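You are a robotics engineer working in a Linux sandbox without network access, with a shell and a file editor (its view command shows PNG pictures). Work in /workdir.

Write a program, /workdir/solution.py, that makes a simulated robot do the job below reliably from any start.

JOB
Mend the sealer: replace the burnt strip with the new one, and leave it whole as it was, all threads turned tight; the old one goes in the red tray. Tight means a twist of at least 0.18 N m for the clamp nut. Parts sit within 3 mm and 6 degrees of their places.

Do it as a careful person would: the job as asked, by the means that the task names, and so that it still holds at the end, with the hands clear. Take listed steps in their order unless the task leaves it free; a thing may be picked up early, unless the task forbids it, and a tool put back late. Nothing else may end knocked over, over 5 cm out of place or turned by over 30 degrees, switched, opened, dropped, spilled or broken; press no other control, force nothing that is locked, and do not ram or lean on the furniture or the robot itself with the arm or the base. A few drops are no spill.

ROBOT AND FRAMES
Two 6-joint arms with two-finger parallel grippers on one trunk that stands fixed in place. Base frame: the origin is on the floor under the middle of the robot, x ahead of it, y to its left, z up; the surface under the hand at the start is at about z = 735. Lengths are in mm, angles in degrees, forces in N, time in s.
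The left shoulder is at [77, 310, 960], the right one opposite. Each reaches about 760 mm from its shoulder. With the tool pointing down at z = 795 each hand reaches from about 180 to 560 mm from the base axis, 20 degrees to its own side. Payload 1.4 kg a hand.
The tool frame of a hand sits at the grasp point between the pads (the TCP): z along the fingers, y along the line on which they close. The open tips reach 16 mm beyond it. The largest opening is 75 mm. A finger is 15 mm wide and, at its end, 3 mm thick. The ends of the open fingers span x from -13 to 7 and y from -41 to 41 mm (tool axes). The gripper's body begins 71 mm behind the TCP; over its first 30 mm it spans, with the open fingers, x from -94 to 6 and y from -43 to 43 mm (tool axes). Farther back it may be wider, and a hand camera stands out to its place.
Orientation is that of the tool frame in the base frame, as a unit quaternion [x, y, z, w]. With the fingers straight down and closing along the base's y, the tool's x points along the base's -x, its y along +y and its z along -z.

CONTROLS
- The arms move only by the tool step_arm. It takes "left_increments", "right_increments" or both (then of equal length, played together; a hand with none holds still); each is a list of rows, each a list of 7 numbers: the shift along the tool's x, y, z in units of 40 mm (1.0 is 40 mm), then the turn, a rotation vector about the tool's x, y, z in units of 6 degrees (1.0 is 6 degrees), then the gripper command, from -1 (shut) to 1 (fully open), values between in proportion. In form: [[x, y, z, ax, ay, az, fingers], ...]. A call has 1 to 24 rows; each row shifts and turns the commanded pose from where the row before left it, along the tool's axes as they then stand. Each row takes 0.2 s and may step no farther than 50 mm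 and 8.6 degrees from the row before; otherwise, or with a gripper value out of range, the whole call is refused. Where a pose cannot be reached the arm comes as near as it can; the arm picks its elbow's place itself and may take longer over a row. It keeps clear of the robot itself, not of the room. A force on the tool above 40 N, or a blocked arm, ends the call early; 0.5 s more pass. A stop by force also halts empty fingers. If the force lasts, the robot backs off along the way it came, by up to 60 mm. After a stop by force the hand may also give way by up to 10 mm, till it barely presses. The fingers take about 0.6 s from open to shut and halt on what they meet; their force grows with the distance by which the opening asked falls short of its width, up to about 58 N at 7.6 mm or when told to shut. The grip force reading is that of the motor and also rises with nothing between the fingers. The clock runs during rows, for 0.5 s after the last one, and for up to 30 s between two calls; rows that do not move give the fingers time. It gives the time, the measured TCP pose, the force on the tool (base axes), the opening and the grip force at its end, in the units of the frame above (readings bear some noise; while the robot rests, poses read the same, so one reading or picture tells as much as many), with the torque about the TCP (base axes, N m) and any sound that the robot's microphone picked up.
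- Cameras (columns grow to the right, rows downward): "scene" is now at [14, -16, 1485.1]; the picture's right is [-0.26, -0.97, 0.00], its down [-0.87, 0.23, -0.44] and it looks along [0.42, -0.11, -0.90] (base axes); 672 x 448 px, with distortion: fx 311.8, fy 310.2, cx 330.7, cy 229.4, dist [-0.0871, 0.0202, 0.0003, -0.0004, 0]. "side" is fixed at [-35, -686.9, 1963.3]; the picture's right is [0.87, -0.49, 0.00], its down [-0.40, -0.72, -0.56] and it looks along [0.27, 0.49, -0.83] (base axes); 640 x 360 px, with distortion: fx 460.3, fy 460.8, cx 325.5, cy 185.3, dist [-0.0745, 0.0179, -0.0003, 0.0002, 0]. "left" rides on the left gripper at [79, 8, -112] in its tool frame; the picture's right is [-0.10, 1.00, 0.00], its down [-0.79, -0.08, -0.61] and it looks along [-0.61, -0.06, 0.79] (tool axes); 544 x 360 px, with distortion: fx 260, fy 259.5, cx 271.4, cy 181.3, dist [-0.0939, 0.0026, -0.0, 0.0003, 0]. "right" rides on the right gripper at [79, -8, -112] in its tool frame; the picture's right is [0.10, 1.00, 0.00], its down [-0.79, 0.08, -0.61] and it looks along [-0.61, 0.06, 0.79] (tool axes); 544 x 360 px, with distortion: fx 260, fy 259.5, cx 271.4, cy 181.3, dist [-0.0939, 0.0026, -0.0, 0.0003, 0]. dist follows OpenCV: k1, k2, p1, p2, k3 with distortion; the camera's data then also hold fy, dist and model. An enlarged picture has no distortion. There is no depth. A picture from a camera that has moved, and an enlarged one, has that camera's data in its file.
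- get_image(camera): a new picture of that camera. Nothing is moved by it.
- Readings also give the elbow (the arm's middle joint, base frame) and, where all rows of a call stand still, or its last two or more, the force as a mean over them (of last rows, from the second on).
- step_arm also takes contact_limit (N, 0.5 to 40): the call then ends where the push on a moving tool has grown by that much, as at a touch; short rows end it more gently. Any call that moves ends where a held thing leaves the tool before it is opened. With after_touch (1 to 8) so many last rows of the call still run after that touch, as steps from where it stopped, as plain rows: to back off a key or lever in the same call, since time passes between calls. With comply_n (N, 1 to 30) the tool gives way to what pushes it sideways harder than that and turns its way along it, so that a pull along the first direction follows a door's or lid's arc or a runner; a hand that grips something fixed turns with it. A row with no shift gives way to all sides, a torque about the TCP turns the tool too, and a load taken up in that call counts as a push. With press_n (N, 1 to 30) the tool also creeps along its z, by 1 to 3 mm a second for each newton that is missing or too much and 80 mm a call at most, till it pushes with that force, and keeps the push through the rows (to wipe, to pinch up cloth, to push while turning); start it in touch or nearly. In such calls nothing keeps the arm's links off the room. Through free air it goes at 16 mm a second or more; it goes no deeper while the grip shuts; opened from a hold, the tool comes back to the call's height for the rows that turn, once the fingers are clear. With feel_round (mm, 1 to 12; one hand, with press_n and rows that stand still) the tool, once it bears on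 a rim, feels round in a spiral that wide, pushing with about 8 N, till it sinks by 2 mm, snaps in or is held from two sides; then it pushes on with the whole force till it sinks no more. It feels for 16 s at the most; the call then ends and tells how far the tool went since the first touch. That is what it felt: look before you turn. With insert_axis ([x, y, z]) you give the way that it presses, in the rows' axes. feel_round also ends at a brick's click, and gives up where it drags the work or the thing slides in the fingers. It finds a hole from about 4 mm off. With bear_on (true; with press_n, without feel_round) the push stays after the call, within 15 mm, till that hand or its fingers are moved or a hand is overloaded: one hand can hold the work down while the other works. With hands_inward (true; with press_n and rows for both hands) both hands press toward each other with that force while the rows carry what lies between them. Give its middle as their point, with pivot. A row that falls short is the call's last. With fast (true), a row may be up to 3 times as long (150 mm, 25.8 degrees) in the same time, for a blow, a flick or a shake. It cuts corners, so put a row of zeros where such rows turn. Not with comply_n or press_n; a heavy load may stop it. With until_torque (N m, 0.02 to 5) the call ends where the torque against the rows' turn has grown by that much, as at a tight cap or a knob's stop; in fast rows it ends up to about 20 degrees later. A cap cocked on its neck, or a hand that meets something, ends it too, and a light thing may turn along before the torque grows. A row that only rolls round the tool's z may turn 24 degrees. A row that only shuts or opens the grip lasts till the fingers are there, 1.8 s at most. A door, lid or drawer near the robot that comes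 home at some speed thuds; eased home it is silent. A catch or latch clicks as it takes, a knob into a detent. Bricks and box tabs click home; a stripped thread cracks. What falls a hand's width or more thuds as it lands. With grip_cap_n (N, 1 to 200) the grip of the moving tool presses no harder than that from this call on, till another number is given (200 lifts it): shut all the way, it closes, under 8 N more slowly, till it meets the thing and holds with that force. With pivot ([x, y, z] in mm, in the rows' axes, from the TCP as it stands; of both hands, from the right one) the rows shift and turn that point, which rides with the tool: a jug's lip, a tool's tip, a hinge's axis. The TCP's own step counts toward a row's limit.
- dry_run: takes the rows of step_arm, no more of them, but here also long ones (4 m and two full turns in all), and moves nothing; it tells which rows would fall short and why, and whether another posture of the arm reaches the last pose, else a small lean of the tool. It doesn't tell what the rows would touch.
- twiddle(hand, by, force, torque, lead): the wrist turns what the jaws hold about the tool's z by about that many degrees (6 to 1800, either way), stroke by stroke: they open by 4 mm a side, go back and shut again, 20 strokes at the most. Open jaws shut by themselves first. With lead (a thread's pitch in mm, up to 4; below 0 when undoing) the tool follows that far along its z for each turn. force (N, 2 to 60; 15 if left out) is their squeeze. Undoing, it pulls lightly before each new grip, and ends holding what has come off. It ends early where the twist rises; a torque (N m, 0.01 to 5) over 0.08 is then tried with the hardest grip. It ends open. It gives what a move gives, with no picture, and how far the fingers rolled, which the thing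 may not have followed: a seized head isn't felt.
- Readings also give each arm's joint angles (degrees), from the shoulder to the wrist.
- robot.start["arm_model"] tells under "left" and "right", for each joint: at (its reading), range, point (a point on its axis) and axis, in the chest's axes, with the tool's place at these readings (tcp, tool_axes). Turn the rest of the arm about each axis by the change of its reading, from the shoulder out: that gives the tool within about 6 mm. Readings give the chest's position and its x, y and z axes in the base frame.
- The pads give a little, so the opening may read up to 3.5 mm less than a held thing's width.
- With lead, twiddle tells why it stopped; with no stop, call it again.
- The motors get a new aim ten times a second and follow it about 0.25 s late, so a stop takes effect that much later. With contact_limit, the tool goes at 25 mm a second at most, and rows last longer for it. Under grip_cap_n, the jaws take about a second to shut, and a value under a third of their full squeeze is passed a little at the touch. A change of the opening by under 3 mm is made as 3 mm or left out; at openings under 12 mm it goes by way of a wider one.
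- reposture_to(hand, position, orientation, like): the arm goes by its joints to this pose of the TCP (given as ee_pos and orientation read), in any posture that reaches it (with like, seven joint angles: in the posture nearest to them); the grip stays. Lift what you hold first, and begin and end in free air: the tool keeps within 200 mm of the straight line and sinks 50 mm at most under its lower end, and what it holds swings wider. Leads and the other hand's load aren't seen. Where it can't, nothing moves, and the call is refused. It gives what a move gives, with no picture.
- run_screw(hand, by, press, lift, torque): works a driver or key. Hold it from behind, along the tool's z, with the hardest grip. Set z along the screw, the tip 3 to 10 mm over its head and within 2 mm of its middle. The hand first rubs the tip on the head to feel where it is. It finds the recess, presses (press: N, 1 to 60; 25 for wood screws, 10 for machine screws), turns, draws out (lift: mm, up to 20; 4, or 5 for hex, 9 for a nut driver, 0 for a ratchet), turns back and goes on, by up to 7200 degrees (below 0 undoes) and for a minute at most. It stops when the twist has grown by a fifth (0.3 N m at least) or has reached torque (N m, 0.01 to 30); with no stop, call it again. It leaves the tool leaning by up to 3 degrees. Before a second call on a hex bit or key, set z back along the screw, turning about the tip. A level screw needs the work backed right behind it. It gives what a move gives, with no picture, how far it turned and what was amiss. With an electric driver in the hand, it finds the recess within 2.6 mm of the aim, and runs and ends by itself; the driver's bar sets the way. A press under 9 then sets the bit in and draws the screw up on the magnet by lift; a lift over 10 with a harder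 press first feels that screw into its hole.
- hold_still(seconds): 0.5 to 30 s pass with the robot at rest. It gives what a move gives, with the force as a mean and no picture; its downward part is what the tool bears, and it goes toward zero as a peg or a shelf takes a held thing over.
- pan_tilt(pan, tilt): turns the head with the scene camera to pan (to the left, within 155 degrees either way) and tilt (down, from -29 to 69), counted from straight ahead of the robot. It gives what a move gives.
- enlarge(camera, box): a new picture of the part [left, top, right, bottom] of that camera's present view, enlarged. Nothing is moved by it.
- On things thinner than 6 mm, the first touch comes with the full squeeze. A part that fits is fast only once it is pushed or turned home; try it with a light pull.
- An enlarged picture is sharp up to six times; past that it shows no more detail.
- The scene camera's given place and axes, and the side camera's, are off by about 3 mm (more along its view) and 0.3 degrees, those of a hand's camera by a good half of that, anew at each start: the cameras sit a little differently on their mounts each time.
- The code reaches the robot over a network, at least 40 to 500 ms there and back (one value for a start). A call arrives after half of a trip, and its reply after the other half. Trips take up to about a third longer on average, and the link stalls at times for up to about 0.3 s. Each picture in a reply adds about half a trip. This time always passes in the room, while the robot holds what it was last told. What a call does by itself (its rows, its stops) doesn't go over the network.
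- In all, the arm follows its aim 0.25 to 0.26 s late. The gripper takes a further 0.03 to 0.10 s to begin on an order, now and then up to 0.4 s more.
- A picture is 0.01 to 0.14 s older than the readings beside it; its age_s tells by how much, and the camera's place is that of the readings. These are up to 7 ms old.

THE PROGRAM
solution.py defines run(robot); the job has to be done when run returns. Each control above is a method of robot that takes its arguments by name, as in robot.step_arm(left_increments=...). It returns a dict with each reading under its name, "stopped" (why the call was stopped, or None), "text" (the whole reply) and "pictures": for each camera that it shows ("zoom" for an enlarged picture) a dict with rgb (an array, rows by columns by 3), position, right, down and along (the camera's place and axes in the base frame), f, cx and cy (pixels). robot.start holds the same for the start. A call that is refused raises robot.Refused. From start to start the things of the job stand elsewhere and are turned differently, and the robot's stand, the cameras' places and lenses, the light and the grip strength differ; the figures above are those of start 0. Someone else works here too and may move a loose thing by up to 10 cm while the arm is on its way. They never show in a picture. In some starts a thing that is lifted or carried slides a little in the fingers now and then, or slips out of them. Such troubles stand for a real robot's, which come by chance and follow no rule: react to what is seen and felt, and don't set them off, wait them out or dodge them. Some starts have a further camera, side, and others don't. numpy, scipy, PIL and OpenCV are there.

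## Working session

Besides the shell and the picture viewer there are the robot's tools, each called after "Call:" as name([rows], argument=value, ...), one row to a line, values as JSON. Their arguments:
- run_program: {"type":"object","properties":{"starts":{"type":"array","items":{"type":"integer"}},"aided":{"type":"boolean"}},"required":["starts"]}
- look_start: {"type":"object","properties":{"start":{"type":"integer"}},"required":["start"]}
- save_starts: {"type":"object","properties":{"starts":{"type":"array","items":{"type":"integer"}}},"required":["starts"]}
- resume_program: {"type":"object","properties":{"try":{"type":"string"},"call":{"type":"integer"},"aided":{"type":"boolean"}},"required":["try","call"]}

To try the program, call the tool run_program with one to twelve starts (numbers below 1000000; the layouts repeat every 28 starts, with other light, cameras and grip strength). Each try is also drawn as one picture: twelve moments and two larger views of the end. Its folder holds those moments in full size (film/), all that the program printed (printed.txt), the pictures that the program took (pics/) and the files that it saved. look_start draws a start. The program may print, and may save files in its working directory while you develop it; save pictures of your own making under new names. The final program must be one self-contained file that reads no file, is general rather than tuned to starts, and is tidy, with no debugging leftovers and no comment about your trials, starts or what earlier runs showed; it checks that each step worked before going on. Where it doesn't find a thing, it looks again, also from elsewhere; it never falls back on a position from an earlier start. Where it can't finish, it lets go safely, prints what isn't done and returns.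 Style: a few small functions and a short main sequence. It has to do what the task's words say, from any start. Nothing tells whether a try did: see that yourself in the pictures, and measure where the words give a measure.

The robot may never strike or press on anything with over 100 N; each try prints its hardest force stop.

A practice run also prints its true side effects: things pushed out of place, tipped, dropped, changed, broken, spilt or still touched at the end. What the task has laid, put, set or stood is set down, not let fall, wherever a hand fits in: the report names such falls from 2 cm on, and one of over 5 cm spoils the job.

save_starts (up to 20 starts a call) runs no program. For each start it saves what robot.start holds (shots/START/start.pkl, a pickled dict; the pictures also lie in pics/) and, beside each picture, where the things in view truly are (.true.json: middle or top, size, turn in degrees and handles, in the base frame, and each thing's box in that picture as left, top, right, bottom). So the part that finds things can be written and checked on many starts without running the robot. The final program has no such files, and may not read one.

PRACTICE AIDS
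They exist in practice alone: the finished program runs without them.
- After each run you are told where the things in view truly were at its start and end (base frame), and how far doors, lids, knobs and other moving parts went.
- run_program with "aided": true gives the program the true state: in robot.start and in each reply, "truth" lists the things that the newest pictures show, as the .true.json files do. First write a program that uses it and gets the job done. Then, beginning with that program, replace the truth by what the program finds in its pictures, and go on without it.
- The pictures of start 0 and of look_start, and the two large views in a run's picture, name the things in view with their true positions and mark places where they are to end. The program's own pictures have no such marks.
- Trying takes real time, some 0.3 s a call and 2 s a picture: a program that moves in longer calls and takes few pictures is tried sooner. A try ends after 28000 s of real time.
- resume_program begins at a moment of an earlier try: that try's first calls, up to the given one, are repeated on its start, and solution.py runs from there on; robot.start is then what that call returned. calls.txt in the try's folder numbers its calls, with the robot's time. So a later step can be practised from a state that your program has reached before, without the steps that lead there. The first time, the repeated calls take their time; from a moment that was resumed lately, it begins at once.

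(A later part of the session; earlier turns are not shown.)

```bash
cd /workdir && cat src/things.py src/arm.py
```

```text
# ---------------------------------------------------------------- the things

# The sealer's frame lies on its top, midway between the studs, with y along them and x toward
# the lid. A part's frame lies in the middle of its underside, with x along its length.
TABLE, MAT = -69, -58                   # the heights of their tops
TRAY_FLOOR, TRAY_HOLLOW = 4, ((-115, -38), (115, 38))
MAT_LOW, MAT_HIGH = (-210.8, -417.2), (110.6, 417.2)
STUD, STUD_TOP, PIN, PIN_TOP = 120, 27, 85, 9
BODY = (-29.8, -150, -53.5), (69.9, 150, 0)
LID = (55.6, -109.4, 40.8), (71.9, 109.4, 69.7)
PAD = (52.2, -97.7, 48.5), (55.6, 97.7, 62.1)
KNOB = (-42, -92, -44), (-29, -64, -14)
LEGS = [((56, y - 14, 1), (73, y + 14, 40)) for y in (-70, 70)]
STUDS = [((-3, y - 3, 0), (3, y + 3, STUD_TOP)) for y in (-STUD, STUD)]
CLAMPS = [((-15, y - 17, 1), (15, y + 17, 32)) for y in (-STUD, STUD)]
LEAFLET = (128, -220, -70), (330, 220, 200)
OBSTACLES = [BODY, LID, PAD, KNOB, LEAFLET, *LEGS, *STUDS]
LEAN = 20  # degrees by which the tool leans toward its camera, which keeps the gripper off the lid
# Colours: tint relative to the mat's, its leeway, and the range of relative brightness.
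BLUE = (-.28, .5), .16, (-1, 1)
PALE = (.19, .1), .09, (.3, 3)
BLACK = (.18, .14), .1, (-3, -.3)
BROWN = (.31, .05), .1, (-1.5, .2)
TAN = (.41, -.29), .1, (-.3, 3)
RED = (1.1, .05), .3, (-1.5, 1)


def sealer_shape(eye):
    sets = [('blue', box_edges(eye, *BODY, 6, 5.4), [LID, PAD]),
            ('blue', box_edges(eye, *LID, 8, 3.2), [BODY, PAD]),
            ('red', box_edges(eye, *PAD, 5, .5), [BODY] + [LID] * int(eye[0] > 56)),
            ('green', flat_edges(MAT_LOW, MAT_HIGH, MAT - .7, 14), [BODY, LID, PAD])]
    blocked = lambda points, boxes: np.any(
        [hidden(eye, points, np.subtract(low, 1), np.add(high, 1)) for low, high in boxes], 0)
    return [(tone, edges[:, ~blocked(edges[0], boxes + LEGS + CLAMPS + [KNOB])])
            for tone, edges, boxes in sets]


def disc_edges(eye, radius, bottom, top, near):
    """The outline of a disc, with the kind of edge that its hole and its near side make."""
    foot, rim = (ring_edges([0, 0, z], radius, 80) for z in (bottom, top))
    facing = (unit(eye - foot[0]) * foot[1]).sum(1)
    return [('any', rim[:, facing < -.1]), ('faint', rim[:, facing > .1]), (near, foot[:, facing > .1]),
            (near, ring_edges([0, 0, top], 3.25, 24))]


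def collar_shape(eye):
    return disc_edges(eye, 12.87, 0, 11, 'faint')


def nut_shape(eye):
    return disc_edges(eye, 13.1, 5, 15, 'any')


def strip_shape(eye):
    """Its marks tell which way up it lies: the top has a stripe and holes, the underside only holes."""
    end, facing = np.sign(eye[0]), unit(eye[1:] - [0, 5])[1]
    sets = [('any', box_edges(eye, (-96, -7, 0), (96, 7, 10), 2.5, .3, creases=True))]
    if abs(facing) > .3:
        sets.append(('mark', ring_edges([end * PIN, 0, 10 * (facing > 0)], 3, 20)))
    if facing > .3:
        sets.append(('mark', flat_edges((-80, -2), (80, 2), 10, 3.9)))
    return [(tone, edges[:, edges[0, :, 0] * end > -79]) for tone, edges in sets]


def cover_shape(eye):
    end = np.sign(eye[0])
    top = box_edges(eye, (-101.7, -12.4, 11.35), (101.7, 12.4, 14), 3, .3)
    tab = flat_edges((end * 119 - 17, -12.4), (end * 119 + 17, 12.4), 4, 2.5)
    return [('any', edges) for edges in (top[:, top[0, :, 0] * end > -90], tab[:, abs(tab[0, :, 0]) > 104],
                                         ring_edges([end * STUD, 0, 4], 4.1, 20))]


def tray_shape(eye):
    edges = box_edges(eye, (-120, -42.5, 0), (120, 42.5, 26), 3, 3)
    return [('red', edges[:, (abs(edges[0, :, :2]) < (108, 30)).any(1)])]


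class Part:
    """A loose thing: its looks, its seat on the sealer, its grips, and where it was last seen."""

    def __init__(self, name, size, colour=None, shape=None, seat=None, grips=(None,), hole=0, patch=None):
        self.name, self.size, self.colour, self.shape = name, size, colour, shape
        self.seat, self.grips, self.grip, self.hole, self.patch = seat, grips, grips[0], hole, patch or size
        self.round, self.threaded = size[0] == size[1], shape is nut_shape
        self.pose, self.seated, self.upset = None, False, False
        length, width, height = size
        self.gape, self.low, self.high = width + 16, (-length / 2, -width / 2, 0), (length / 2, width / 2, height)
        self.points = np.array(list(itertools.product(
            np.linspace(-length / 2, length / 2, length // 12 + 1), (-width / 2, width / 2), (0, height))))

    def turned(self, place):
        """The same place under each yaw at which the part looks alike."""
        if self.round:
            return [at(*place[:3, 3], yaw) for yaw in sorted(range(-105, 106, 15), key=abs)]
        return [place, place @ at(yaw=180)]

    def rolls(self):
        """The ways up in which it may lie, the last known first."""
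        others = (0, 180, 90, -90) if self.upset and self.shape is strip_shape else (0,)
        return sorted(others, key=lambda roll: (roll - roll_of(self.pose)) % 360 > 0)

    def tipped(self, place, angle):
        """A place turned about the part's length, with the lowest edge as high as before."""
        middle = at(z=self.size[2] / 2)
        other = place @ middle @ tilt(angle) @ inv(middle)
        return raised(other, apply(place, self.points)[:, 2].min() - apply(other, self.points)[:, 2].min())

    def hand(self, place, height=0, back=0):
        """The pose of a hand that grips it at a place, or that stands above and back from there.

        The hand follows a clear slope. On a part that is to be tipped over, the tool does not lean."""
        slope = 5 * round(np.degrees(np.arcsin(-place[2, 0])) / 5) * (not self.round)
        over = upright(place @ self.grip) @ at(-back, 0, height)
        return over @ tilt(pitch=slope + LEAN * bool(roll_of(place)))

    def held(self, place):
        """Its pose in the frame of a hand that has gripped it at a place."""
        return tilt(roll_of(place), -LEAN * bool(roll_of(place))) @ inv(self.grip)

    def holes(self, place):
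        return apply(place, np.outer((-1, 1), (self.hole, 0, 0)))

    def distance(self, points):
        local = apply(inv(self.pose), points)
        hollow = -outside(local[:, :2], *TRAY_HOLLOW) if self.name == 'tray' else -99
        return np.maximum(outside(local, self.low, self.high), hollow)


def make_parts():
    # Long parts are best held toward the camera's end, so that this end shows beside the fingers.
    strip = strip_shape, at(yaw=90), [at(x, 0, 4.5) for x in (-30, -55, 0, -80, 30)], PIN
    cover = cover_shape, at(yaw=90), [at(x, 0, 5) for x in (-70, -35, 0, 35)], STUD
    parts = [Part('new strip', (192, 14, 10), PALE, *strip),
             Part('burnt strip', (192, 14, 10), BROWN, *strip),
             Part('cover', (272, 25, 14), TAN, *cover, patch=(203, 25, 18)),
             Part('tray', (240, 85, 26), RED, tray_shape)]
    for side, y in ('left', STUD), ('right', -STUD):
        parts += [Part(side + ' collar', (26, 26, 11), PALE, collar_shape, at(0, y, 4), [at(z=4.5)]),
                  Part(side + ' nut', (26, 26, 15), BLACK, nut_shape, at(0, y, 15), [at(z=6)]),
                  Part(side + ' rest', (18, 32, 8))]
    return {part.name: part for part in parts}

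# ---------------------------------------------------------------- arms

# The hand frame sits between the fingertips, with z up while the tool leans.
HAND = twist([0, 0, 16, 0, LEAN, 0]) @ pose(axes=np.diag([-1., 1, -1]))
CAMERA = {'left': inv(HAND) @ twist([79.01, 7.76, -111.57, -28.45, -31.39, 91.78]),
          'right': inv(HAND) @ twist([78.84, -7.73, -112.47, -30.57, -27.74, 81.08])}
JOINTS = [0, 1, 3, 4, 5, 6]
FRICTION = np.array([.3, .55, .4, .2, .15, .2])  # degrees by which a moving joint trails
SOFTNESS = np.array([1, 1, 1, 2, 8, 8])          # how readily each joint gives way to a load
EMPTY = 5                                        # mm of opening under which the fingers hold nothing
SLACK = .145                                     # degrees of play, each way, in the first joint


def block(first, last, count):
    """Points in the hand frame on a tapered block between two rectangles (xs, ys, z) of the tool's."""
    ends = [[(x, y, z) for x in np.linspace(*xs, 5) for y in ys] for xs, ys, z in (first, last)]
    return apply(inv(HAND), np.linspace(*ends, count).reshape(-1, 3))


PEDESTAL, SHOULDER = ((-300, -460, 0), (170, 460, 835)), (77, 310, 960)  # the robot's own body
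FINGER = block(((-6, 6.5), (0, 3.5), 16), ((-95, 7), (0, 24), -56), 12)
PALM = block(((-95, 7), (-50, 0, 50), -60), ((-95, 7), (-50, 0, 50), -110), 3)
WRIST = block(((-88, 0), (-44, 44), -150), ((-88, 0), (-44, 44), -250), 3)
BRACKET = block(((7, 105), (-30, 30), -85), ((7, 105), (-30, 30), -130), 2)


def fingers(opening):
    return [(FINGER + [0, opening / 2, 0]) * [1, side, 1] for side in (-1, 1)]


def gripper(opening):
    return np.vstack([*fingers(opening), PALM, WRIST, BRACKET])


class Arm:
    """An arm, with a running estimate of how its true pose differs from its readings."""

    def __init__(self, robot, side):
        self.robot, self.side = robot, side
        self.sign = 1 if side == 'left' else -1
        self.home = at(300, self.sign * 480, 980)
        model = robot.start['arm_model'][side]
        self.zero, self.points, self.axes, self.range = (
            np.array(model[key], float)[JOINTS] for key in ('at', 'point', 'axis', 'range'))
        self.range[2, 0] = 20
        self.chest = pose(robot.start['chest position'], np.transpose(robot.start['chest axes']))
        self.end = pose(model['tcp'], np.transpose(model['tool_axes'])) @ HAND
        self.forget()
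        self.motor, self.slack = 0, 0
        self.read(robot.start)
        self.slack = 0
        self.command, self.gape = self.reading, self.opening
        self.wide = View(robot.start['pictures'][side])
        self.part, self.hold = None, None  # what the fingers hold, and its pose in the hand frame

    def forget(self):
        # Joint offsets, sag under gravity, a fixed shift, and play that changes with each move.
        self.error, self.oriented = np.zeros(19), False
        self.doubt = spread(*[2] * 5, 3, .5, .5, 1, 1, *[6] * 3, *[1] * 3, *[.2] * 3)

    def read(self, reply):
        mine = lambda key: np.array(reply[f'{self.side}_{key}'], float)
        stated = pose(mine('ee_pos'), Rotation.from_quat(mine('orientation')).as_matrix()) @ HAND
        self.joints, self.opening = mine('joint angles')[JOINTS], float(mine('opening'))
        self.force, self.moment = mine('force'), mine('moment')
        T, J, _ = self.chain(self.joints)
        self.swing(self.joints[0] + np.linalg.solve(J, gap(stated, T))[0] - self.motor)
        self.reading = nudge(stated, J[:, 0] * self.slack)

    def swing(self, angle):
        self.motor, self.slack = self.motor + angle, np.clip(self.slack - angle, -SLACK, SLACK)

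    def chain(self, joints):
        """The hand's pose, its Jacobian, and the effect of each error term on it."""
        T, points, axes = self.chest, [], []
        for point, axis, angle in zip(self.points, self.axes, joints - self.zero):
            points.append(apply(T, point))
            axes.append(T[:3, :3] @ axis)
            T = T @ twist(np.r_[point, axis * angle]) @ pose(-point)
        T, points, axes = T @ self.end, np.array(points), np.array(axes)
        J = np.c_[np.radians(np.cross(axes, T[:3, 3] - points)), axes].T
        lever = (np.cross(apply(T, [-12, 0, 150]) - points, [0, 0, -.01]) * axes).sum(1)
        return T, J, np.c_[J, (J * lever)[:, 1:5], np.eye(6)[:, :3], np.eye(6)]

    def hand(self):
        return nudge(self.reading, self.chain(self.joints)[2] @ self.error)

    def resting(self):
        return norm(gap(self.hand(), self.home)) < 25

    def hand_doubt(self):
        A = self.chain(self.joints)[2]
        return A @ self.doubt @ A.T

    def solve(self, goal, joints=None):
        """Joint angles for a hand pose, and how far they stay from their limits."""
        if joints is None:
            bearing = np.degrees(np.arctan2(goal[1, 3] - self.sign * 300, goal[0, 3] - 60))
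            joints = np.r_[-self.sign * bearing, 30, 90, 55, 90, self.sign * (yaw_of(goal) - bearing)]
        for _ in range(12):
            T, J, A = self.chain(joints)
            miss = gap(goal, nudge(T, A @ self.error))
            joints = joints + np.clip(np.linalg.solve(J.T @ J + 1e-3 * np.eye(6), J.T @ miss), -15, 15)
            if abs(miss).max() < .3:
                return joints, min((joints - self.range[:, 0]).min(), (self.range[:, 1] - joints).min())
        return joints, -90

    def play(self, commands, fast=False, **options):
        """Sends commanded hand poses as rows. Returns why the arm stopped, if it did."""
        rows, before = [], self.reading
        shift, turn = (90, 16) if fast else (28, 8.4)
        for command in commands:
            start, step = self.command, gap(command, self.command)
            parts = int(max(norm(step[:3]) / shift, norm(step[3:]) / turn)) + 1
            for k in range(1, parts + 1):
                last, self.command = self.command, nudge(start, step * k / parts)
                row = untwist(HAND @ inv(last) @ self.command @ inv(HAND)) / [40, 40, 40, 6, 6, 6]
                rows.append([*row.tolist(), min(1, self.gape / 37.5 - 1)])
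        if fast:
            options['fast'] = True
        for i in range(0, len(rows), 24):
            reply = self.robot.step_arm(**{self.side + '_increments': rows[i:i + 24]}, **options)
            stopped = reply['stopped'] or ('out of reach' in reply['text'] and 'out of reach')
            if stopped:
                log('STOP', stopped, [line for line in reply['text'].split('\n') if not line.startswith(('left_', 'right_', 'chest', 'head'))])
                break
        self.read(reply)
        if stopped:
            self.command = self.reading
        moved = min(1, norm(gap(self.reading, before)) / 15)
        self.doubt[13:, 13:] += moved * spread(.5, .5, .4, .1, .1, .1)
        return stopped

    def follow(self, goals, free=True, push=0, **options):
        """Moves through true hand poses, leading each joint by its friction.

        With push, it bears down as if to sink by so many mm, without being thrust aside."""
        joints, commands = self.solve(self.hand(), self.joints)[0], []
        for k, goal in enumerate(goals, 1):
            last, joints = joints, self.solve(goal, joints)[0]
            _, J, A = self.chain(joints)
            if k < len(goals) and free:
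                self.swing(joints[0] - last[0])
            yielding = J[2] * SOFTNESS / (J[2] ** 2 @ SOFTNESS)
            lead = J @ (FRICTION * np.clip((joints - last) / .15, -1, 1) - push * yielding)
            commands.append(nudge(goal, lead - A @ self.error))
        before = self.reading
        stopped = self.play(commands, **options)
        if free and not stopped:
            # The robot doesn't tell its commanded pose; in free air the readings show where it is.
            lag = np.linalg.solve(J, gap(self.command, self.reading))
            moving = (abs(np.linalg.solve(J, gap(self.reading, before))) > .2) & (abs(joints - last) > .1)
            due = np.where(moving, FRICTION * np.sign(joints - last), np.clip(lag, -FRICTION, FRICTION))
            if norm((J @ (due - lag))[:3]) < 7 or len(goals) > 4:
                self.command = nudge(self.command, J @ (due - lag) * .5)
        return stopped

    def go(self, goal, pace=25, **options):
        return self.follow(line(self.hand(), goal, pace)[1:], **options)

    def miss(self, goal):
        """How far the fingertips, or the holes of the part in them, are from where a goal puts them."""
        points = self.part.holes(self.hold) if self.part else np.zeros((1, 3))
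        return norm((apply(goal, points) - apply(self.hand(), points)) * [1, 1, .4], axis=1).max()

    def settle(self, goal, tolerance=1., tries=6):
        for _ in range(tries):
            if self.miss(goal) < tolerance:
                break
            self.go(goal, pace=8)
        log('   settle', _, gap(goal, self.hand()))

    def squeeze(self, force):
        self.gape = 0
        self.play([self.command], grip_cap_n=force)
        log('   squeeze', self.opening)

    def open(self, gape):
        self.gape, self.part = gape, None
        self.play([self.command])

    def relax(self):
        self.play([self.reading])

    def view(self, around=None, masked=True):
        """A picture from the hand's camera; with around, enlarged on those points."""
        hand = self.hand()
        camera = hand @ CAMERA[self.side]
        if around is None:
            picture = self.robot.get_image(camera=self.side)['pictures'][self.side]
        else:
            pixels = self.wide.project(apply(self.wide.camera @ inv(camera), around))
            picture = enlarged(self.robot, self.side, pixels, self.wide, 2.2)
        view = View(picture, camera)
        log_view(self, picture, view, around)
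        near = fingers(self.opening) + ([apply(self.hold, self.part.points)] if self.part else [])
        for points in [PALM] + near * masked:
            view.mask(apply(hand, points))
        return view

    def calibrate(self, sealer):
        """Looks at the sealer to learn where the hand truly is. Tells whether it was seen."""
        self.wide, hand, A = self.view(), self.hand(), self.chain(self.joints)[2]
        for leeway in 2.5, 12:
            seen, blur = fit(self.wide, sealer, sealer_shape, self.hand_doubt() * leeway, hand[:3, 3], .1)
            if seen is not None:
                miss = gap(sealer @ inv(seen) @ hand, hand)
                log('   look', miss, 'tip', gap(sealer @ inv(seen) @ hand, sealer)[:3], 'sd', np.diag(blur)[:3] ** .5)
                gain = self.doubt @ A.T @ inv(self.hand_doubt() + blur)
                self.error, self.doubt = self.error + gain @ miss, self.doubt - gain @ A @ self.doubt
                self.wide.camera, self.oriented = self.hand() @ CAMERA[self.side], True
                return True
        return False

    def watch(self):
        """Makes sure that the fingers still have their part, and measures how it sits in them."""
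        part = self.part
        if self.opening < EMPTY:
            self.part = None
            raise Mishap(f'the {part.name} slipped out of the fingers')
        view = self.view(apply(self.hand() @ self.hold, part.points), masked=False)
        view.camera = CAMERA[self.side]
        for leeway in 1, 12:
            seen, _ = fit(view, self.hold, part.shape, spread(1.5, 1, 1.5, 1, 1.5, 1) * leeway, np.zeros(3), .2)
            if seen is not None:
                self.hold = seen
                log('   hold', untwist(seen @ part.grip), truly(part, self.hand() @ seen))
                return
        raise Mishap(f'the {part.name} does not sit well in the fingers')
```

```bash
cd /workdir && cat src/bench.py
```

```text
# ---------------------------------------------------------------- the bench

HOVER = 45                                # how far above a part the hand comes and goes
SEALER_GUESS = at(450, 0, 735 - TABLE)    # only the middle of the region that is searched
LOOKOUTS = [(-70, 130, 130, -35), (-55, 100, 120, -20), (-30, 60, 150, 0), (-90, 170, 160, -50)]


class Bench:
    """What stands where, and how the arms can get at it."""

    def __init__(self, robot):
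        self.robot, self.parts, self.sealer = robot, make_parts(), None
        self.arms = [Arm(robot, 'left'), Arm(robot, 'right')]

    def overview(self, aside):
        """A picture from the head camera, whose pose is corrected by where it shows the sealer."""
        known = self.sealer is not None
        x, y = (self.sealer if known else SEALER_GUESS)[:2, 3]
        self.robot.pan_tilt(pan=float(np.degrees(np.arctan2(y, x))) + aside, tilt=58)
        view = View(self.robot.get_image(camera='scene')['pictures']['scene'])
        log_view(None, view.picture, view, None)
        guess = self.sealer
        if not known:
            body, _ = search(view, BLUE, (300, 100, -MAT), SEALER_GUESS, MAT, (300, 500), lambda points: 1)
            guess = body @ at(yaw=-90) @ at(-20, 0, -MAT)
        seen, _ = fit(view, guess, sealer_shape, spread(10 if known else 35, 10, 4, .5, .5, 3), guess[:3, 3], .1)
        if seen is None:
            return None
        if not known:
            self.sealer = upright(seen)
            for part in self.parts.values():
                if part.seat is not None and part.name != 'new strip':
                    part.pose, part.seated = self.sealer @ part.seat, True
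        view.camera = self.sealer @ inv(seen) @ view.camera
        return view

    def views(self):
        """Pictures of the bench: from the head, turned three ways, and then from each hand."""
        for arm in self.arms:
            self.rest(arm)
        for aside in 0, -20, 20:
            wide = self.overview(aside)
            if wide is not None:
                corners = apply(self.sealer, [(x, y, MAT) for x in (-260, 130) for y in (-480, 480)])
                yield View(enlarged(self.robot, 'scene', wide.project(corners), wide, 6), wide.camera)
        if self.sealer is None:
            raise Failed('the sealer is nowhere to be seen')
        for arm in self.arms:
            self.engage(arm)
            self.travel(arm, self.sealer @ at(-30, arm.sign * 200, 170, arm.sign * -20))
            arm.calibrate(self.sealer)
            yield arm.wide

    def survey(self, part):
        """Looks over the whole bench for a part."""
        for view in self.views():
            for guess in self.sightings(part, view, self.sealer, (280, 500)):
                part.pose, part.seated = guess, False
                log('   surveyed', part.name, gap(guess, self.sealer), truly(part, guess))
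                return
        raise Failed(f'the {part.name} is nowhere to be seen')

    def guesses(self, arm, part):
        """Where to look for a part, and how widely: where it was, and where its colour shows nearby."""
        yield part.pose, spread(3, 3, 2, 1, 1, 1.5)
        near = pose(np.r_[part.pose[:2, 3], self.sealer[2, 3]], self.sealer[:3, :3])
        for guess in self.sightings(part, arm.wide, near, (130, 130)):
            yield guess, spread(8, 8, 4, 1.5, 1.5, 3)
        if not part.round:
            yield part.pose, spread(10, 10, 18, 9, 9, 3)

    def locate(self, arm, part):
        """Fits a part's outline, lying as it did or else any other way up. Tells whether it fits."""
        arm.calibrate(self.sealer)
        for roll in part.rolls():
            for guess, doubt in self.guesses(arm, part):
                guess = part.tipped(guess, roll - roll_of(guess))
                view = arm.view(apply(guess, part.points))
                seen, blur = fit(view, guess, part.shape, doubt, guess[:3, 3], marked=part.upset)
                if seen is not None and np.diag(blur)[:2].max() < 4:
                    part.pose = self.grounded(part, seen, arm.wide.camera[:3, 3]) if part.round else seen
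                    part.seated = part.seat is not None and self.on_seat(part, part.pose)
                    log('   found', part.name, gap(part.pose, self.sealer)[:3], round(yaw_of(seen)), roll_of(seen), round(np.degrees(np.arcsin(seen[2, 0]))), part.seated, truly(part, part.pose))
                    return True
        return False

    def grounded(self, part, seen, eye):
        """Shifts a disc along the line of sight onto its stud or its ground; its size tells less."""
        ray = unit(seen[:3, 3] + [0, 0, part.size[2] / 2] - eye)
        to_stud = gap(self.sealer @ part.seat, seen)[:2]
        if norm(to_stud) < 5:
            return pose(ray * (to_stud @ ray[:2]) / (ray[:2] @ ray[:2])) @ seen
        drop = min(self.sealer[2, 3] + np.array([TABLE, MAT, 0]) - seen[2, 3], key=abs)
        return pose(ray * drop / ray[2]) @ seen if abs(drop) < 5 else seen

    def inspect(self, arm, part):
        """Finds a part with the hand's camera, or else with the head's."""
        if not self.locate(arm, part):
            self.survey(part)
            raise Mishap(f'the {part.name} was not where it had been')

    def sightings(self, part, view, frame, span):
        """Where a part's colour shows on the mat and on the sealer, the likelier place first."""
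        found = [search(view, part.colour, part.patch, frame, level, span,
                        lambda points: self.vacant(points, part, level)) for level in (MAT, 0)]
        log('   search', part.name, [(gap(guess, self.sealer)[[0, 1, 5]], round(float(score), 2)) for guess, score in found])
        for guess, score in sorted(found, key=lambda pair: -pair[1]):
            if score > .2:
                yaw = 90 if part.pose is None else yaw_of(part.pose)
                yield at(*guess[:3, 3], yaw + (0 if part.round else (yaw_of(guess) - yaw + 90) % 180 - 90))

    def vacant(self, points, part, level):
        """Whether a part could lie at each of some points: on the sealer, or else beside it."""
        local = apply(inv(self.sealer), points)
        free = (outside(local[..., :2], BODY[0][:2], BODY[1][:2]) < 0) == (level == 0)
        for other in self.parts.values():
            if other is not part and other.colour == part.colour and other.pose is not None:
                free &= outside(apply(inv(other.pose), points)[..., :2], other.low[:2], other.high[:2]) > 6
        return free & (local[..., 0] < MAT_HIGH[0]) & (points[..., 0] > PEDESTAL[1][0] + 20)

    def on_seat(self, part, place):
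        """Whether a part's holes are over its pins or studs, and all the way down."""
        holes = part.holes(inv(self.sealer @ part.seat) @ place)
        aside = np.hypot(abs(holes[:, 0]) - part.hole, holes[:, 1]).max()
        return aside < 4.5 and holes[:, 2].max() < (10 if part.threaded else 4.5)

    def room(self, points, ignored=None):
        """How far the nearest of some points stays from everything but one part."""
        local = apply(inv(self.sealer), points)
        shoulders = norm(abs(points) - SHOULDER, axis=1).min() - 50
        return min([shoulders, outside(points, *PEDESTAL).min()] +
                   [outside(local, *box).min() for box in OBSTACLES] +
                   [part.distance(points).min() for part in self.parts.values()
                    if part is not ignored and part.pose is not None])

    def ease(self, arm, part, place):
        """How comfortably an arm can grip a part at a place; not at all below 0."""
        hand = part.hand(place)
        room = self.room(apply(raised(hand, 6), gripper(part.gape)), part)
        if room < 4:
            return -90
        ease = min(15, 5 * (room - 4), *(arm.solve(raised(hand, z))[1] - 5 for z in (0, HOVER)))
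        return ease * (1 - abs(yaw_of(hand)) / 1000 + arm.sign * hand[1, 3] / 2000)

    def route(self, part, start, goal):
        """The ease, arm, start and goal of the best way to move a part, never end for end."""
        routes, goal = [], part.tipped(goal, roll_of(start))
        for arm in self.arms:
            picks, puts = ([(self.ease(arm, part, place), place) for place in part.turned(end)]
                           for end in (start, goal))
            reach = sum(ease > 0 for ease, _ in picks + puts) / len(picks)
            routes += [((min(a, b) + .1 * max(a, b)) * reach if min(a, b) > 0 else -1, arm, pick, put)
                       for (a, pick), (b, put) in itertools.product(picks, puts)
                       if part.round or abs(yaw_of(pick) - yaw_of(put)) < 110]
        ease, arm, pick, put = max(routes, key=lambda route: route[0], default=(-1, None, start, goal))
        return ease, arm, pick, part.tipped(put, roll_of(pick) - roll_of(put))

    def free_places(self, part, yaws=range(50, 131, 10)):
        """Places on the mat with room for a part, the handiest first."""
        best = (0, 200 * np.sign(part.seat[1, 3]), 0) if part.round else (-100, 0, 90)
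        grid = itertools.product(range(-180, 81, 20), range(-380, 381, 20), [0] if part.round else yaws)
        for x, y, yaw in sorted(grid, key=lambda spot: norm(np.subtract(spot, best) * [1, 1, 5])):
            points = apply(at(x, y, MAT, yaw), part.points)
            if (outside(points[:, :2], MAT_LOW, MAT_HIGH).max() < 0 and
                    self.room(apply(self.sealer, points), part) > 28):
                yield self.sealer @ at(x, y, MAT, yaw)

    def choose_grip(self, part):
        """Gives a part the first of its grips that a hand can get at, and tells whether it is the usual one."""
        for part.grip in part.grips:
            if any(self.ease(arm, part, place) > 3 for arm in self.arms for place in part.turned(part.pose)):
                return part.grip is part.grips[0]
        raise Failed(f'there is no getting at the {part.name}')

    def plan(self, part, goal):
        """A route to the goal; to a free place if there is no goal, or if no one grip gets there."""
        onward = self.choose_grip(part) and goal is not None
        if onward:
            route = self.route(part, part.pose, goal)
            if route[0] > 0:
                return *route[1:], True
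        for least in 3, 0:
            for place in self.free_places(part):
                route = self.route(part, part.pose, place)
                if route[0] > least and (not onward or self.route(part, place, goal)[0] > least):
                    return *route[1:], goal is None
        raise Failed(f'the {part.name} is out of reach')

    def travel(self, arm, goal):
        """Moves a hand to a pose along the lowest path that keeps it and its part clear."""
        start, points = arm.hand(), gripper(max(arm.gape, arm.opening))
        if arm.part:
            points = np.vstack([points, apply(arm.hold, arm.part.points)])
        for floor in min(start[2, 3], goal[2, 3]) + np.arange(0, 200, 12):
            way = [raised(T, max(0, floor - T[2, 3])) for T in line(start, goal)]
            if self.sealer is None or min(self.room(apply(T, points), arm.part) for T in way[1:]) > 15:
                break
        else: log('   TIGHT PATH', untwist(start), untwist(goal))
        rise, fall = (line(a, b)[1:] * int(norm(gap(a, b)) > 1) for a, b in ((start, way[0]), (way[-1], goal)))
        path = [start] + rise + way[0 if rise else 1:] + fall
        stopped = arm.follow(path[1:])
        if stopped:
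            reached = np.argmin([norm(gap(T, arm.hand())) for T in path])
            arm.follow(path[reached::-1][:4])
            raise Mishap(f'the {arm.side} arm was stopped on its way: {stopped}')

    def rest(self, arm):
        if not arm.resting():
            self.travel(arm, arm.home)

    def orient(self, arm):
        """Has a hand look at the sealer, if need be from a little higher."""
        if not arm.calibrate(self.sealer):
            arm.go(raised(arm.hand(), 25), pace=10)
            if not arm.calibrate(self.sealer):
                arm.forget()
                raise Mishap(f'the {arm.side} hand did not see the sealer')

    def engage(self, arm):
        """Takes the other arm out of the way, and lets this one get its bearings."""
        self.rest(self.arms[arm is self.arms[0]])
        for x, y, z, yaw in LOOKOUTS:
            if not arm.oriented:
                self.travel(arm, self.sealer @ at(x, arm.sign * y, z, arm.sign * yaw))
                arm.calibrate(self.sealer)
        if not arm.oriented:
            raise Mishap(f'the {arm.side} hand did not see the sealer')
```

```bash
cd /workdir && cat src/work.py; cat main_full.txt; cat drops.txt mkdrops.sh dlog.sh summ.sh
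```

```text
# ---------------------------------------------------------------- the work

GRIP, FIRM = 30, 200   # N, for carrying and for turning nuts
TIGHT = .3             # N m; well over what is asked, since the wrist's friction is read with it
THREAD = 6             # mm of stud that a nut runs down, at 1 mm a turn


def pick(bench, arm, part):
    """Takes a part, undoing it first if it is a nut on its stud, and lifts it."""
    bench.engage(arm)
    arm.gape = part.gape
    stations = [(HOVER, 0 if part.round else 25), (15, 0)]
    bench.travel(arm, part.hand(part.pose, *stations[0]))
    for station in stations:
        arm.settle(part.hand(part.pose, *station), 2)
        expected = part.pose
        if part.seated:
            bench.orient(arm)
        else:
            bench.inspect(arm, part)
        if norm(gap(part.pose, expected)) > 15:
            raise Mishap(f'the {part.name} has been moved')
        if part.seated and part.threaded:
            unscrew(bench, arm, part)
            break
    else:
        arm.settle(part.hand(part.pose))
        grasp(arm, part)
    part.pose, part.seated = None, False
    if not lifts(arm, HOVER):
        raise Mishap(f'the {part.name} is stuck')
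    arm.watch()


def grasp(arm, part):
    arm.squeeze(FIRM if part.threaded else GRIP)
    if abs(arm.opening - part.size[2 if roll_of(part.pose) % 180 else 1]) > 2.8:
        raise Mishap(f'the fingers missed the {part.name}')
    arm.part, arm.hold = part, part.held(part.pose)


def release(arm):
    part = arm.part
    arm.relax()
    arm.open(part.gape)
    arm.go(raised(arm.hand(), 30), pace=12)
    arm.go(arm.hand() @ at(-15 * (not part.round), 0, HOVER - 30), pace=12)


def strokes(bench, arm, nut):
    """The hand's pose on a nut by its yaw and the nut's height, and the yaws that a stroke spans."""
    hand = lambda yaw, height: nut.hand(bench.sealer @ nut.seat @ at(yaw=yaw), height)
    yaws = [yaw for yaw in range(-105, 106, 5) if bench.ease(arm, nut, bench.sealer @ nut.seat @ at(yaw=yaw)) > 3]
    run = max(np.split(yaws, np.flatnonzero(np.diff(yaws) > 5) + 1), key=len)
    if len(run) < 7:
        raise Failed(f'there is no room to turn the {nut.name}')
    spare = max(0, run[-1] - run[0] - 180) / 2
    log('   strokes', arm.side, run[0], run[-1])
    return hand, run[0] + spare, run[-1] - spare


def regrip(bench, arm, nut, hand):
    """Turns the open hand round a nut to a new pose, and takes hold there."""
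    arm.follow(line(arm.hand(), hand)[::-2][::-1], fast=True)
    arm.settle(hand, 1.5, 2)
    bench.orient(arm)
    arm.settle(hand, 1.5, 3)
    log('   nut', truly(nut, hand @ inv(nut.grip)))
    save('stroke', bench)
    grasp(arm, nut)


def unscrew(bench, arm, nut):
    """Turns a nut stroke by stroke until it comes along at a light pull."""
    hand, first, last = strokes(bench, arm, nut)
    for yaw in last, first:
        bench.travel(arm, hand(yaw, 35))
        bench.orient(arm)
    height = max(0, gap(nut.pose, bench.sealer @ nut.seat)[2])
    arm.go(hand(first, height), pace=12)
    for _ in range(int(720 * THREAD / (last - first))):
        regrip(bench, arm, nut, hand(first, height))
        height = min(THREAD, height + (last - first) / 360)
        arm.follow(line(arm.hand(), hand(last, height))[1:], free=False)
        nut.pose = raised(bench.sealer @ nut.seat, height)
        if height > THREAD - 2:
            if lifts(arm, 12):
                return
            arm.go(hand(last, height), free=False)
        arm.open(nut.gape)
    raise Mishap(f'the {nut.name} does not come off')


def lifts(arm, height):
    """Pulls lightly upward, and tells whether the hand followed."""
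    start = arm.hand()
    arm.go(raised(start, height), pace=6, free=False)
    log('   pull', gap(arm.hand(), start)[:3], arm.force, arm.opening)
    return gap(arm.hand(), start)[2] > height / 2


def set_down(bench, arm, place):
    part = arm.part
    bench.travel(arm, raised(place, HOVER) @ inv(arm.hold))
    arm.calibrate(bench.sealer)
    arm.watch()
    arm.go(raised(place, 12) @ inv(arm.hold), pace=12)
    arm.go(raised(place, -4) @ inv(arm.hold), pace=4, free=False)
    part.pose = arm.hand() @ arm.hold
    log('   down', gap(part.pose, place), arm.force)
    release(arm)
    bench.inspect(arm, part)


def discard(bench, arm, place):
    """Lays the held part in the tray, wherever that is by now."""
    part, tray = arm.part, bench.parts['tray']
    inside = inv(upright(tray.pose)) @ place
    for _ in range(3):
        bench.travel(arm, raised(place @ at(-60), 60) @ inv(arm.hold))
        if not bench.locate(arm, tray):
            bench.survey(tray)
        aimed, place = place, upright(tray.pose) @ inside
        if norm(gap(place, aimed)) < 15:
            break
    set_down(bench, arm, place)
    if outside(apply(inv(tray.pose) @ part.pose, part.points)[:, :2], *TRAY_HOLLOW).max() > 0:
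        raise Mishap(f'the {part.name} is not in the tray')


def find_top(bench, strip):
    """Looks from one side at a strip that lies on edge, to see whether its top faces that way."""
    post = lambda place, side: strip.hand(place, HOVER + 15, 25) @ at(0, 100 * side)
    merit = lambda arm, *way: min(bench.room(apply(post(*way), gripper(arm.gape))), arm.solve(post(*way))[1])
    arm, place, side = max(itertools.product(bench.arms, strip.turned(strip.pose), (-1, 1)),
                           key=lambda choice: merit(*choice))
    bench.engage(arm)
    bench.travel(arm, post(place, side))
    arm.calibrate(bench.sealer)
    guess = strip.tipped(place, -90 * side - roll_of(place))
    view = arm.view(apply(guess, strip.points))
    seen, _ = fit(view, guess, strip.shape, spread(4, 4, 4, 2, 2, 2), guess[:3, 3], marked=True)
    strip.pose = strip.tipped(guess, 180) if seen is None else guess
    log('   top', arm.side, side, seen is not None)


def tipping_route(bench, strip):
    """An arm, start and goal that stand a strip on an edge, leaning past its balance toward upright."""
    picks = [(arm, start) for arm in bench.arms for start in strip.turned(strip.pose)
             if bench.ease(arm, strip, start) > 3]
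    for spot, (arm, start) in itertools.product(bench.free_places(strip, range(0, 180, 30)), picks):
        angles = {90: [42], -90: [-42]}.get(roll_of(start), [117, -117])
        for place, angle in itertools.product(strip.turned(spot), angles):
            hand = strip.tipped(place, angle) @ inv(strip.held(start))
            if (abs(yaw_of(place) - yaw_of(start)) < 150 and bench.room(apply(hand, gripper(20)), strip) > 12 and
                    min(arm.solve(raised(hand, z))[1] for z in (0, HOVER)) > 12):
                return arm, start, strip.tipped(place, angle)
    return None


def tip_over(bench, arm, place):
    """Stands the held strip on its edge, and lets it sink from the fingers onto its next face."""
    hand = place @ inv(arm.hold)
    log('   tip at', gap(hand, bench.sealer)[:3], round(yaw_of(hand)), hand[:3, 2])
    bench.travel(arm, raised(hand, HOVER))
    arm.calibrate(bench.sealer)
    arm.go(raised(hand, 12), pace=12)
    arm.go(raised(hand, -3), pace=4, free=False)
    log('   tipped', gap(arm.hand(), hand), arm.force)
    arm.relax()
    arm.open(arm.opening + 7)
    arm.go(arm.hand() @ at(-10, 0, 30), pace=5, free=False)
    arm.go(raised(arm.hand(), HOVER), pace=12)


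def turn_up(bench, strip):
    """Turns a strip that is not upright by one face, or brings it to where a hand can do that."""
    bench.choose_grip(strip)
    if roll_of(strip.pose) % 180:
        find_top(bench, strip)
    route = tipping_route(bench, strip)
    arm, strip.pose, place = route or bench.plan(strip, None)[:3]
    log('TURN', arm.side, gap(strip.pose, bench.sealer)[:2], round(yaw_of(strip.pose)), roll_of(strip.pose), bool(route), strip.grip[0, 3])
    pick(bench, arm, strip)
    (tip_over if route else set_down)(bench, arm, place)


def lower(arm, place, height, **options):
    """Lowers the held part to a height over a place. Returns how high its holes then are."""
    arm.go(raised(place, height) @ inv(arm.hold), free=False, **options)
    return heights(arm, place)


def heights(arm, place):
    arm.watch()
    holes = arm.part.holes(inv(place) @ arm.hand() @ arm.hold)
    log('   holes', (holes - arm.part.holes(np.eye(4))).ravel(), arm.force)
    return holes[:, 2]


def insert(bench, arm, place):
    """Brings the held part's holes over its pins or studs and lowers it onto them."""
    part = arm.part
    top = (PIN_TOP if part.hole == PIN else STUD_TOP) - part.seat[2, 3]
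    bench.travel(arm, raised(place, HOVER) @ inv(arm.hold))
    for _ in range(5):
        for k in range(5):
            bench.orient(arm)
            arm.watch()
            if k > 1 and arm.miss(raised(place, top + 4) @ inv(arm.hold)) < .8:
                break
            arm.settle(raised(place, top + (4 if k else 12)) @ inv(arm.hold), .6, 4)
        log('ALIGNED', part.name, k, gap(arm.hand() @ arm.hold, place))
        save('aligned', bench)
        depth = lower(arm, place, top - 7, pace=2)
        for radius in 2, 3.5:
            if depth.max() > top - 2.5:
                wiggle(arm, raised(place, depth.mean()), radius)
                depth = heights(arm, place)
        if depth.max() < top - 2.5 and (part.threaded or lower(arm, place, -4, pace=3).max() < 3.5):
            log('INSERTED', part.name, _)
            return
        arm.go(raised(place, top + 12) @ inv(arm.hold), pace=5, free=False)
    raise Mishap(f'the {part.name} does not go on')


def wiggle(arm, place, radius):
    """Slides the held part in a growing spiral under a light push, swinging it if it is long."""
    s = np.linspace(0, 1, 45)[1:] ** .6
    swing = np.degrees(radius / arm.part.hole) * .6 if arm.part.hole else 0
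    path = [at(radius * r * np.cos(20 * r), radius * r * np.sin(20 * r), 0, swing * r * np.sin(47 * r)) for r in s]
    log('   wiggle', radius)
    arm.follow([place @ T @ inv(arm.hold) for T in path + [np.eye(4)]], free=False, push=6)


def tighten(bench, arm, nut):
    """Turns a nut that sits on the tip of its stud down, stroke by stroke, until it is tight."""
    hand, last, first = strokes(bench, arm, nut)
    yaw, turns = lambda: yaw_of(inv(bench.sealer) @ arm.hand()), 0
    while turns < 2 * THREAD:
        start, height = yaw(), max(0, THREAD - turns)
        stopped = arm.follow(line(hand(start, height), hand(last, height))[1:], free=False, push=3,
                             until_torque=TIGHT)
        turns += max(start - yaw(), 30) / 360
        log('   stroke', round(start - yaw()), round(turns, 1), bool(stopped), arm.moment, arm.force, arm.opening)
        if stopped:
            arm.go(hand(yaw() - 6, 0), free=False)
            log('   twist', arm.moment, arm.force)
            if arm.moment[2] > TIGHT:
                if turns < THREAD - 1.5:
                    raise Mishap(f'the {nut.name} jams on its thread')
                return
        arm.relax()
        arm.open(nut.gape)
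        regrip(bench, arm, nut, hand(first, max(0, THREAD - turns)))
    raise Mishap(f'the {nut.name} does not get tight')


def fasten(bench, arm, place):
    part = arm.part
    insert(bench, arm, place)
    part.pose = place
    if part.threaded:
        tighten(bench, arm, part)
    release(arm)
    bench.inspect(arm, part)
    if not part.seated:
        raise Mishap(f'the {part.name} is not in its place')


def let_go(bench, arm):
    """Lets go of whatever a hand holds: on the mat if it lifts freely, else where it sticks."""
    arm.relax()
    part = arm.part
    if part is None or arm.opening < EMPTY:
        arm.open(max(arm.opening, 42))
        arm.go(raised(arm.hand(), 30), pace=12)
        return
    over_seat = norm(gap(arm.hand() @ arm.hold, bench.sealer @ part.seat)[:3]) < 25
    if not lifts(arm, 16) and over_seat:
        part.pose = arm.hand() @ arm.hold
        release(arm)
        return
    bench.engage(arm)
    places = (place for spot in bench.free_places(part) for place in part.turned(spot)
              if bench.ease(arm, part, place) > 3 and abs(yaw_of(place) - yaw_of(arm.hand())) < 110)
    place = next(places, None)
    if place is None:
        raise Failed(f'there is no room for the {part.name}')
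    part.pose = part.tipped(place, roll_of(arm.hold))
    bench.travel(arm, part.hand(part.pose, HOVER))
    arm.go(part.hand(part.pose, -3), pace=5, free=False)
    release(arm)


def advance(bench, part, where):
    """Takes a part one stage toward the mat, the tray or its seat. Tells whether it has arrived."""
    if part.pose is None:
        bench.survey(part)
    if where == 'seat' and roll_of(part.pose):
        turn_up(bench, part)
        return False
    goal, finish = {'mat': (None, set_down), 'seat': (bench.sealer @ part.seat, fasten),
                    'tray': (raised(upright(bench.parts['tray'].pose), TRAY_FLOOR), discard)}[where]
    arm, part.pose, place, final = bench.plan(part, goal)
    log('MOVE', part.name, where, arm.side, gap(part.pose, bench.sealer)[:2], round(yaw_of(part.pose)), roll_of(part.pose), gap(place, bench.sealer)[:2], round(yaw_of(place)), final, part.grip[0, 3])
    pick(bench, arm, part)
    save('picked', bench)
    (finish if final else set_down)(bench, arm, place)
    return final


def move(bench, name, where):
    """Brings a part to where it belongs, freeing the hands and trying again after any mishap."""
    part, busy = bench.parts[name], []
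    for _ in range(15):
        try:
            while busy:
                let_go(bench, busy[0])
                busy.pop(0)
            if advance(bench, part, where):
                save('moved ' + name, bench)
                return
        except Mishap as mishap:
            log('MISHAP', mishap)
            part.seated, part.upset = False, True
            busy = [arm for arm in bench.arms if arm.part or not arm.resting()]
    raise Failed(f'the {name} could not be brought to its place')


def take_stock(bench):
    """Finds the sealer, the new strip on its rests, and the tray."""
    strip = bench.parts['new strip']
    bench.survey(strip)
    bench.parts['left rest'].pose, bench.parts['right rest'].pose = strip.pose @ at(50), strip.pose @ at(-50)
    strip.pose = raised(strip.pose, 8)
    bench.survey(bench.parts['tray'])


def leave(bench):
    """Frees both hands and takes them clear of the work."""
    for arm in bench.arms:
        try:
            if arm.gape == 0:
                let_go(bench, arm)
            bench.rest(arm)
        except (Mishap, Failed, bench.robot.Refused) as trouble:
            print(f'The {arm.side} hand is not back at rest: {trouble}.')


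STEPS = [('right nut', 'mat'), ('left nut', 'mat'), ('left collar', 'mat'), ('right collar', 'mat'),
         ('cover', 'mat'), ('burnt strip', 'tray'), ('new strip', 'seat'), ('cover', 'seat'),
         ('right collar', 'seat'), ('left collar', 'seat'), ('left nut', 'seat'), ('right nut', 'seat')]


def run(robot):
    bench, steps = Bench(robot), list(STEPS)
    Proxy.bench = bench  # dev
    try:
        take_stock(bench)
        while steps:
            move(bench, *steps[0])
            steps.pop(0)
    except (Mishap, Failed, robot.Refused) as trouble:
        log('FAILED', trouble)
        print(f'Stopped: {trouble}. Not done:', ', '.join(f'{name} to {where}' for name, where in steps))
    finally:
        leave(bench)
    log('END', len(steps))
real_run = run
def run(robot):
    try: real_run(Proxy(robot))
    except Exception:
        import traceback; log('CRASH', traceback.format_exc()); print('CRASH')
def run(robot):
    robot=Proxy(robot);bench=restore('/workdir/runs/RUN/ck_CALL.pkl',robot);arm=[a for a in bench.arms if a.part][0];part=arm.part
    rng=np.random.default_rng(SEED);S=bench.sealer;where=WHERE;g=globals();todo=list(PLAN);start=arm.hand()
    def drop(bench,arm,place):
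        f,roll=todo.pop(0)
        goal=raised(place,HOVER+(15 if where=='tray' else 0))@inv(arm.hold)
        a=start if arm.solve(start)[1]>5 else goal
        way=[raised(T,max(0,max(a[2,3],goal[2,3])-T[2,3])) for T in line(a,goal,25)];k=int(f*(len(way)-1));way=[T@tilt(roll) for T in way]
        bench.travel(arm,way[max(0,k-2)]);arm.part=None
        orig=robot.step_arm
        def step(**kw):
            rows=kw[arm.side+'_increments']
            for r in rows[-2:]: r[6]=-.1
            return orig(**kw)
        robot.step_arm=step;arm.follow(way[max(0,k-2):k+2]);del robot.step_arm
        arm.gape=34;part.upset=True;log('DROPPED',f,roll);let_go(bench,arm)
    g['fasten']=g['discard']=drop
    try:
        drop(bench,arm,S@part.seat if where=='seat' else raised(upright(bench.parts['tray'].pose),4))
        while todo: move(bench,part.name,where)
    except Exception:
        import traceback; log('CRASH', traceback.format_exc()[-400:])
sed "s/RUN/$1/;s/CALL/$2/;s/SEED/1/;s/WHERE/'$3'/;s/PLAN/$4/" drops.txt | python3 build.py
grep -vE "settle|look|sealer_shape|squeeze|pull|CHECKPOINT|search|STOP.*held thing|  down|FIT" runs/${1:-$(ls runs | tail -1)}/log.txt | sed 's/  */ /g' | cut -c1-170
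for d in runs/$1_start*; do s=${d##*start}; echo "== $s  wiggles $(grep -c wiggle $d/log.txt) twist $(grep twist $d/log.txt | tr -d '[' | tr ']' ' ' | awk '{printf "%s ",$6}') BAD $(grep BAD $d/log.txt | awk '{printf "%s:%s ", substr($1,2), substr($4,1,4)}' | cut -c1-120)"; grep -E 'MISHAP|FAILED|CRASH|SOUND|INSERTED.* [1-9]$' $d/log.txt | cut -c1-130;  grep STOP $d/log.txt | grep -v 'torque grew' | cut -c1-130; done
```

```bash
cd /workdir && ls runs | tr '\n' ' ' && ls runs/026_start781 && cat t24.py t17.py ld.py ed.py v.py && grep -h "MISHAP" runs/02[0-3]*/log.txt | cut -d' ' -f3- | sort | uniq -c
```

```text
003_start0 004_start0 005_start0 005_start12 005_start21 005_start7 006_start0 007_start0 008_start0 009_start0 010_start0 011_start0 012_start0 012_start7 013_start3 014_start0 015_start0 016_start0 016_start1 016_start10 016_start12 016_start2 016_start21 016_start27 016_start4 016_start6 016_start7 016_start8 016_start9 017_start0 018_start0 019_start0 020_start1 020_start10 020_start16 020_start17 020_start2 020_start20 020_start23 020_start3 020_start4 020_start6 020_start7 020_start8 021_start1 021_start102 021_start13 021_start2 021_start21 021_start215 021_start25 021_start333 021_start41 021_start474 021_start58 021_start6 022_start0 023_start102 023_start567 023_start589 023_start620 023_start655 023_start700 023_start746 023_start781 023_start809 023_start850 023_start893 023_start937 024_start781 025_start102 026_start781 calls.txt
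ck_349.pkl
ck_371.pkl
ck_376.pkl
ck_391.pkl
ck_396.pkl
ck_414.pkl
film
film.png
fits.pkl
log.txt
pics
printed.txt
solution.py
exec(open('/workdir/t17.py').read().split("if __name__")[0])
ff=fit_finely;SH=[]
def fit_finely(*a):
    o=ff(*a);SH.append(o[3]);return o
for run in sorted(glob.glob('../runs/02[13]_*')):
    R=[r for r in records(run.split('/')[-1]) if r['shape']=='strip_shape' and r['good']];out=[]
    for r in R:
        SH.clear();o=refit(r);out.append((max(SH),r['n'],o['good'],r['held']))
    out.sort();print(run[-9:],len(R),[(round(float(s),2),n,g,h) for s,n,g,h in out[:3]])
P=make_parts()['new strip']
for r in [r for r in records('023_start102') if r['n'] in(343,365,366,376)]:
    res=[]
    for roll in (0,180,90,-90):
        for doubt in r['doubt'],spread(10,10,18,9,9,3):
            g=P.tipped(r['guess'],roll);t=time.time();o=refit(dict(r,guess=g,doubt=doubt));res.append('%d:%s %d/%d z%.0f %.1fs'%(roll,'OK' if o['good'] else '--',*o['score'][:2],apply(o['result'],[0,0,5])[2],time.time()-t))
    print(r['n'],res)
exec(open('/workdir/ld.py').read())
import glob,collections
DRAW=False
def log(*a): pass
LAST=[None]
def log_fit2(view, pixels, matched, seen, weakest, guess, shape, doubt, pivot, result, good): LAST[0]=dict(dots=(pixels,matched,seen),score=(matched.sum(),seen.sum(),weakest),good=good,result=result)
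def aug(rgb,gain,blur=0,cast=(1,1,1)):
    lin=(rgb/255.)**2.2*np.array(cast)*gain
    if blur: lin=cv2.GaussianBlur(lin,(0,0),blur)
    return np.clip(255*lin**(1/2.2)+np.random.default_rng(0).normal(0,2,rgb.shape),0,255).astype(np.uint8)
def refit(r,*a):
    rgb=cv2.imdecode(r['jpg'],1)
    if a: rgb=aug(rgb,*a)
    v=View(dict(r['picture'],rgb=rgb),r['camera']);v.free=cv2.imdecode(r['free'],0).astype(np.float32)
    LAST[0]=dict(dots=(np.zeros((0,2)),[],[]),score=(0,1,0),good=False,result=r['guess'])
    fit(v,r['guess'],globals()[r['shape']],r['doubt'],r['pivot'],.1 if r['shape']=='sealer_shape' else .2 if r['held'] else .3)
    return dict(r,**LAST[0],jpg=cv2.imencode('.jpg',rgb)[1])
def moved(a,b): return norm(apply(a['result']@inv(b['result']),a['pivot'])-a['pivot'])
if __name__=='__main__':
  bad=[]
  for s in (2,3,4,6,7,10,17,20):
    R=[r for r in records(f'020_start{s}') if not r['good']];R=R[::4] if s==2 else R
    out=[refit(r) for r in R]
    print(s,len(R),'still bad',[(r['n'],r['shape'][:4],int(r['score'][0]),int(r['score'][1]),round(float(r['score'][2]),2)) for r in out if not r['good']])
    print('   now good',[(r['n'],r['shape'][:4],int(r['score'][0]),round(float(moved(r,dict(result=r['guess']))),1)) for r in out if r['good']])
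import os,sys,time
os.environ['OMP_NUM_THREADS']='1'
os.chdir('/workdir/tmp')
for _f in('geom','dev','vision','things','arm','bench','work'):
    if os.path.exists(f'../src/{_f}.py'): exec(compile(open(f'../src/{_f}.py').read(),f'../src/{_f}.py','exec'))
REC=None;DRAW=True
def log(*a): print(*a)
def sheet(ims,cols=3,w=600,out='a.png'):
    h=max(int(i.shape[0]*w/i.shape[1]) for i in ims);ims=[cv2.resize(i,(w,h),interpolation=cv2.INTER_AREA) for i in ims];ims+=[ims[0]*0]*(-len(ims)%cols)
    cv2.imwrite(out,np.vstack([np.hstack(ims[i:i+cols]) for i in range(0,len(ims),cols)]))
def records(run):
    out=[];f=open(f'../runs/{run}/fits.pkl','rb')
    try:
        while 1: out.append(pickle.load(f))
    except Exception: return out
def view_of(r):
    v=View(dict(r['picture'],rgb=cv2.imdecode(r['jpg'],1)),r['camera']);v.free=cv2.imdecode(r['free'],0).astype(np.float32);return v
def show(r):
    im=drawn(cv2.imdecode(r['jpg'],1),cv2.imdecode(r['free'],0),*r['dots']);cv2.putText(im,'%d %s %d/%d %.2f'%(r['n'],r['shape'][:-6],*r['score']),(8,36),0,1.2,(0,255,255) if r['good'] else (255,0,255),2);return im
def sub(path, old, new, n=1):
    path='/workdir/src/'+path+'.py';s=open(path).read(); assert s.count(old)==n,(path,old,s.count(old)); open(path,'w').write(s.replace(old,new))
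def between(path, a, b, new):
    path='/workdir/src/'+path+'.py';s=open(path).read();i=s.index(a);j=s.index(b,i+1) if b else len(s);open(path,'w').write(s[:i]+new+s[j:])
exec(open('/workdir/ld.py').read())
cols=int(sys.argv[1]);ims=[]
for a in sys.argv[2:]:
    run,ns=a.split(':');R=records(run)
    for n in ns.split(','):
        ims+=[show(r) for r in R if r['n']==int(n)][:1]
sheet(ims,cols,1800//cols if cols>2 else 800)
      1 MISHAP the burnt strip does not sit well in the fingers
      1 MISHAP the cover has been moved
      3 MISHAP the cover was not where it had been
      9 MISHAP the fingers missed the left nut
     11 MISHAP the left arm was stopped on its way
      1 MISHAP the left collar does not sit well in the fingers
      2 MISHAP the left collar has been moved
      2 MISHAP the left collar was not where it had been
      2 MISHAP the left hand did not see the sealer
      8 MISHAP the new strip was not where it had been
      2 MISHAP the right arm was stopped on its way
      1 MISHAP the right collar has been moved
     10 MISHAP the right hand did not see the sealer
      1 MISHAP the right nut has been moved
      1 MISHAP the tray was not where it had been
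```

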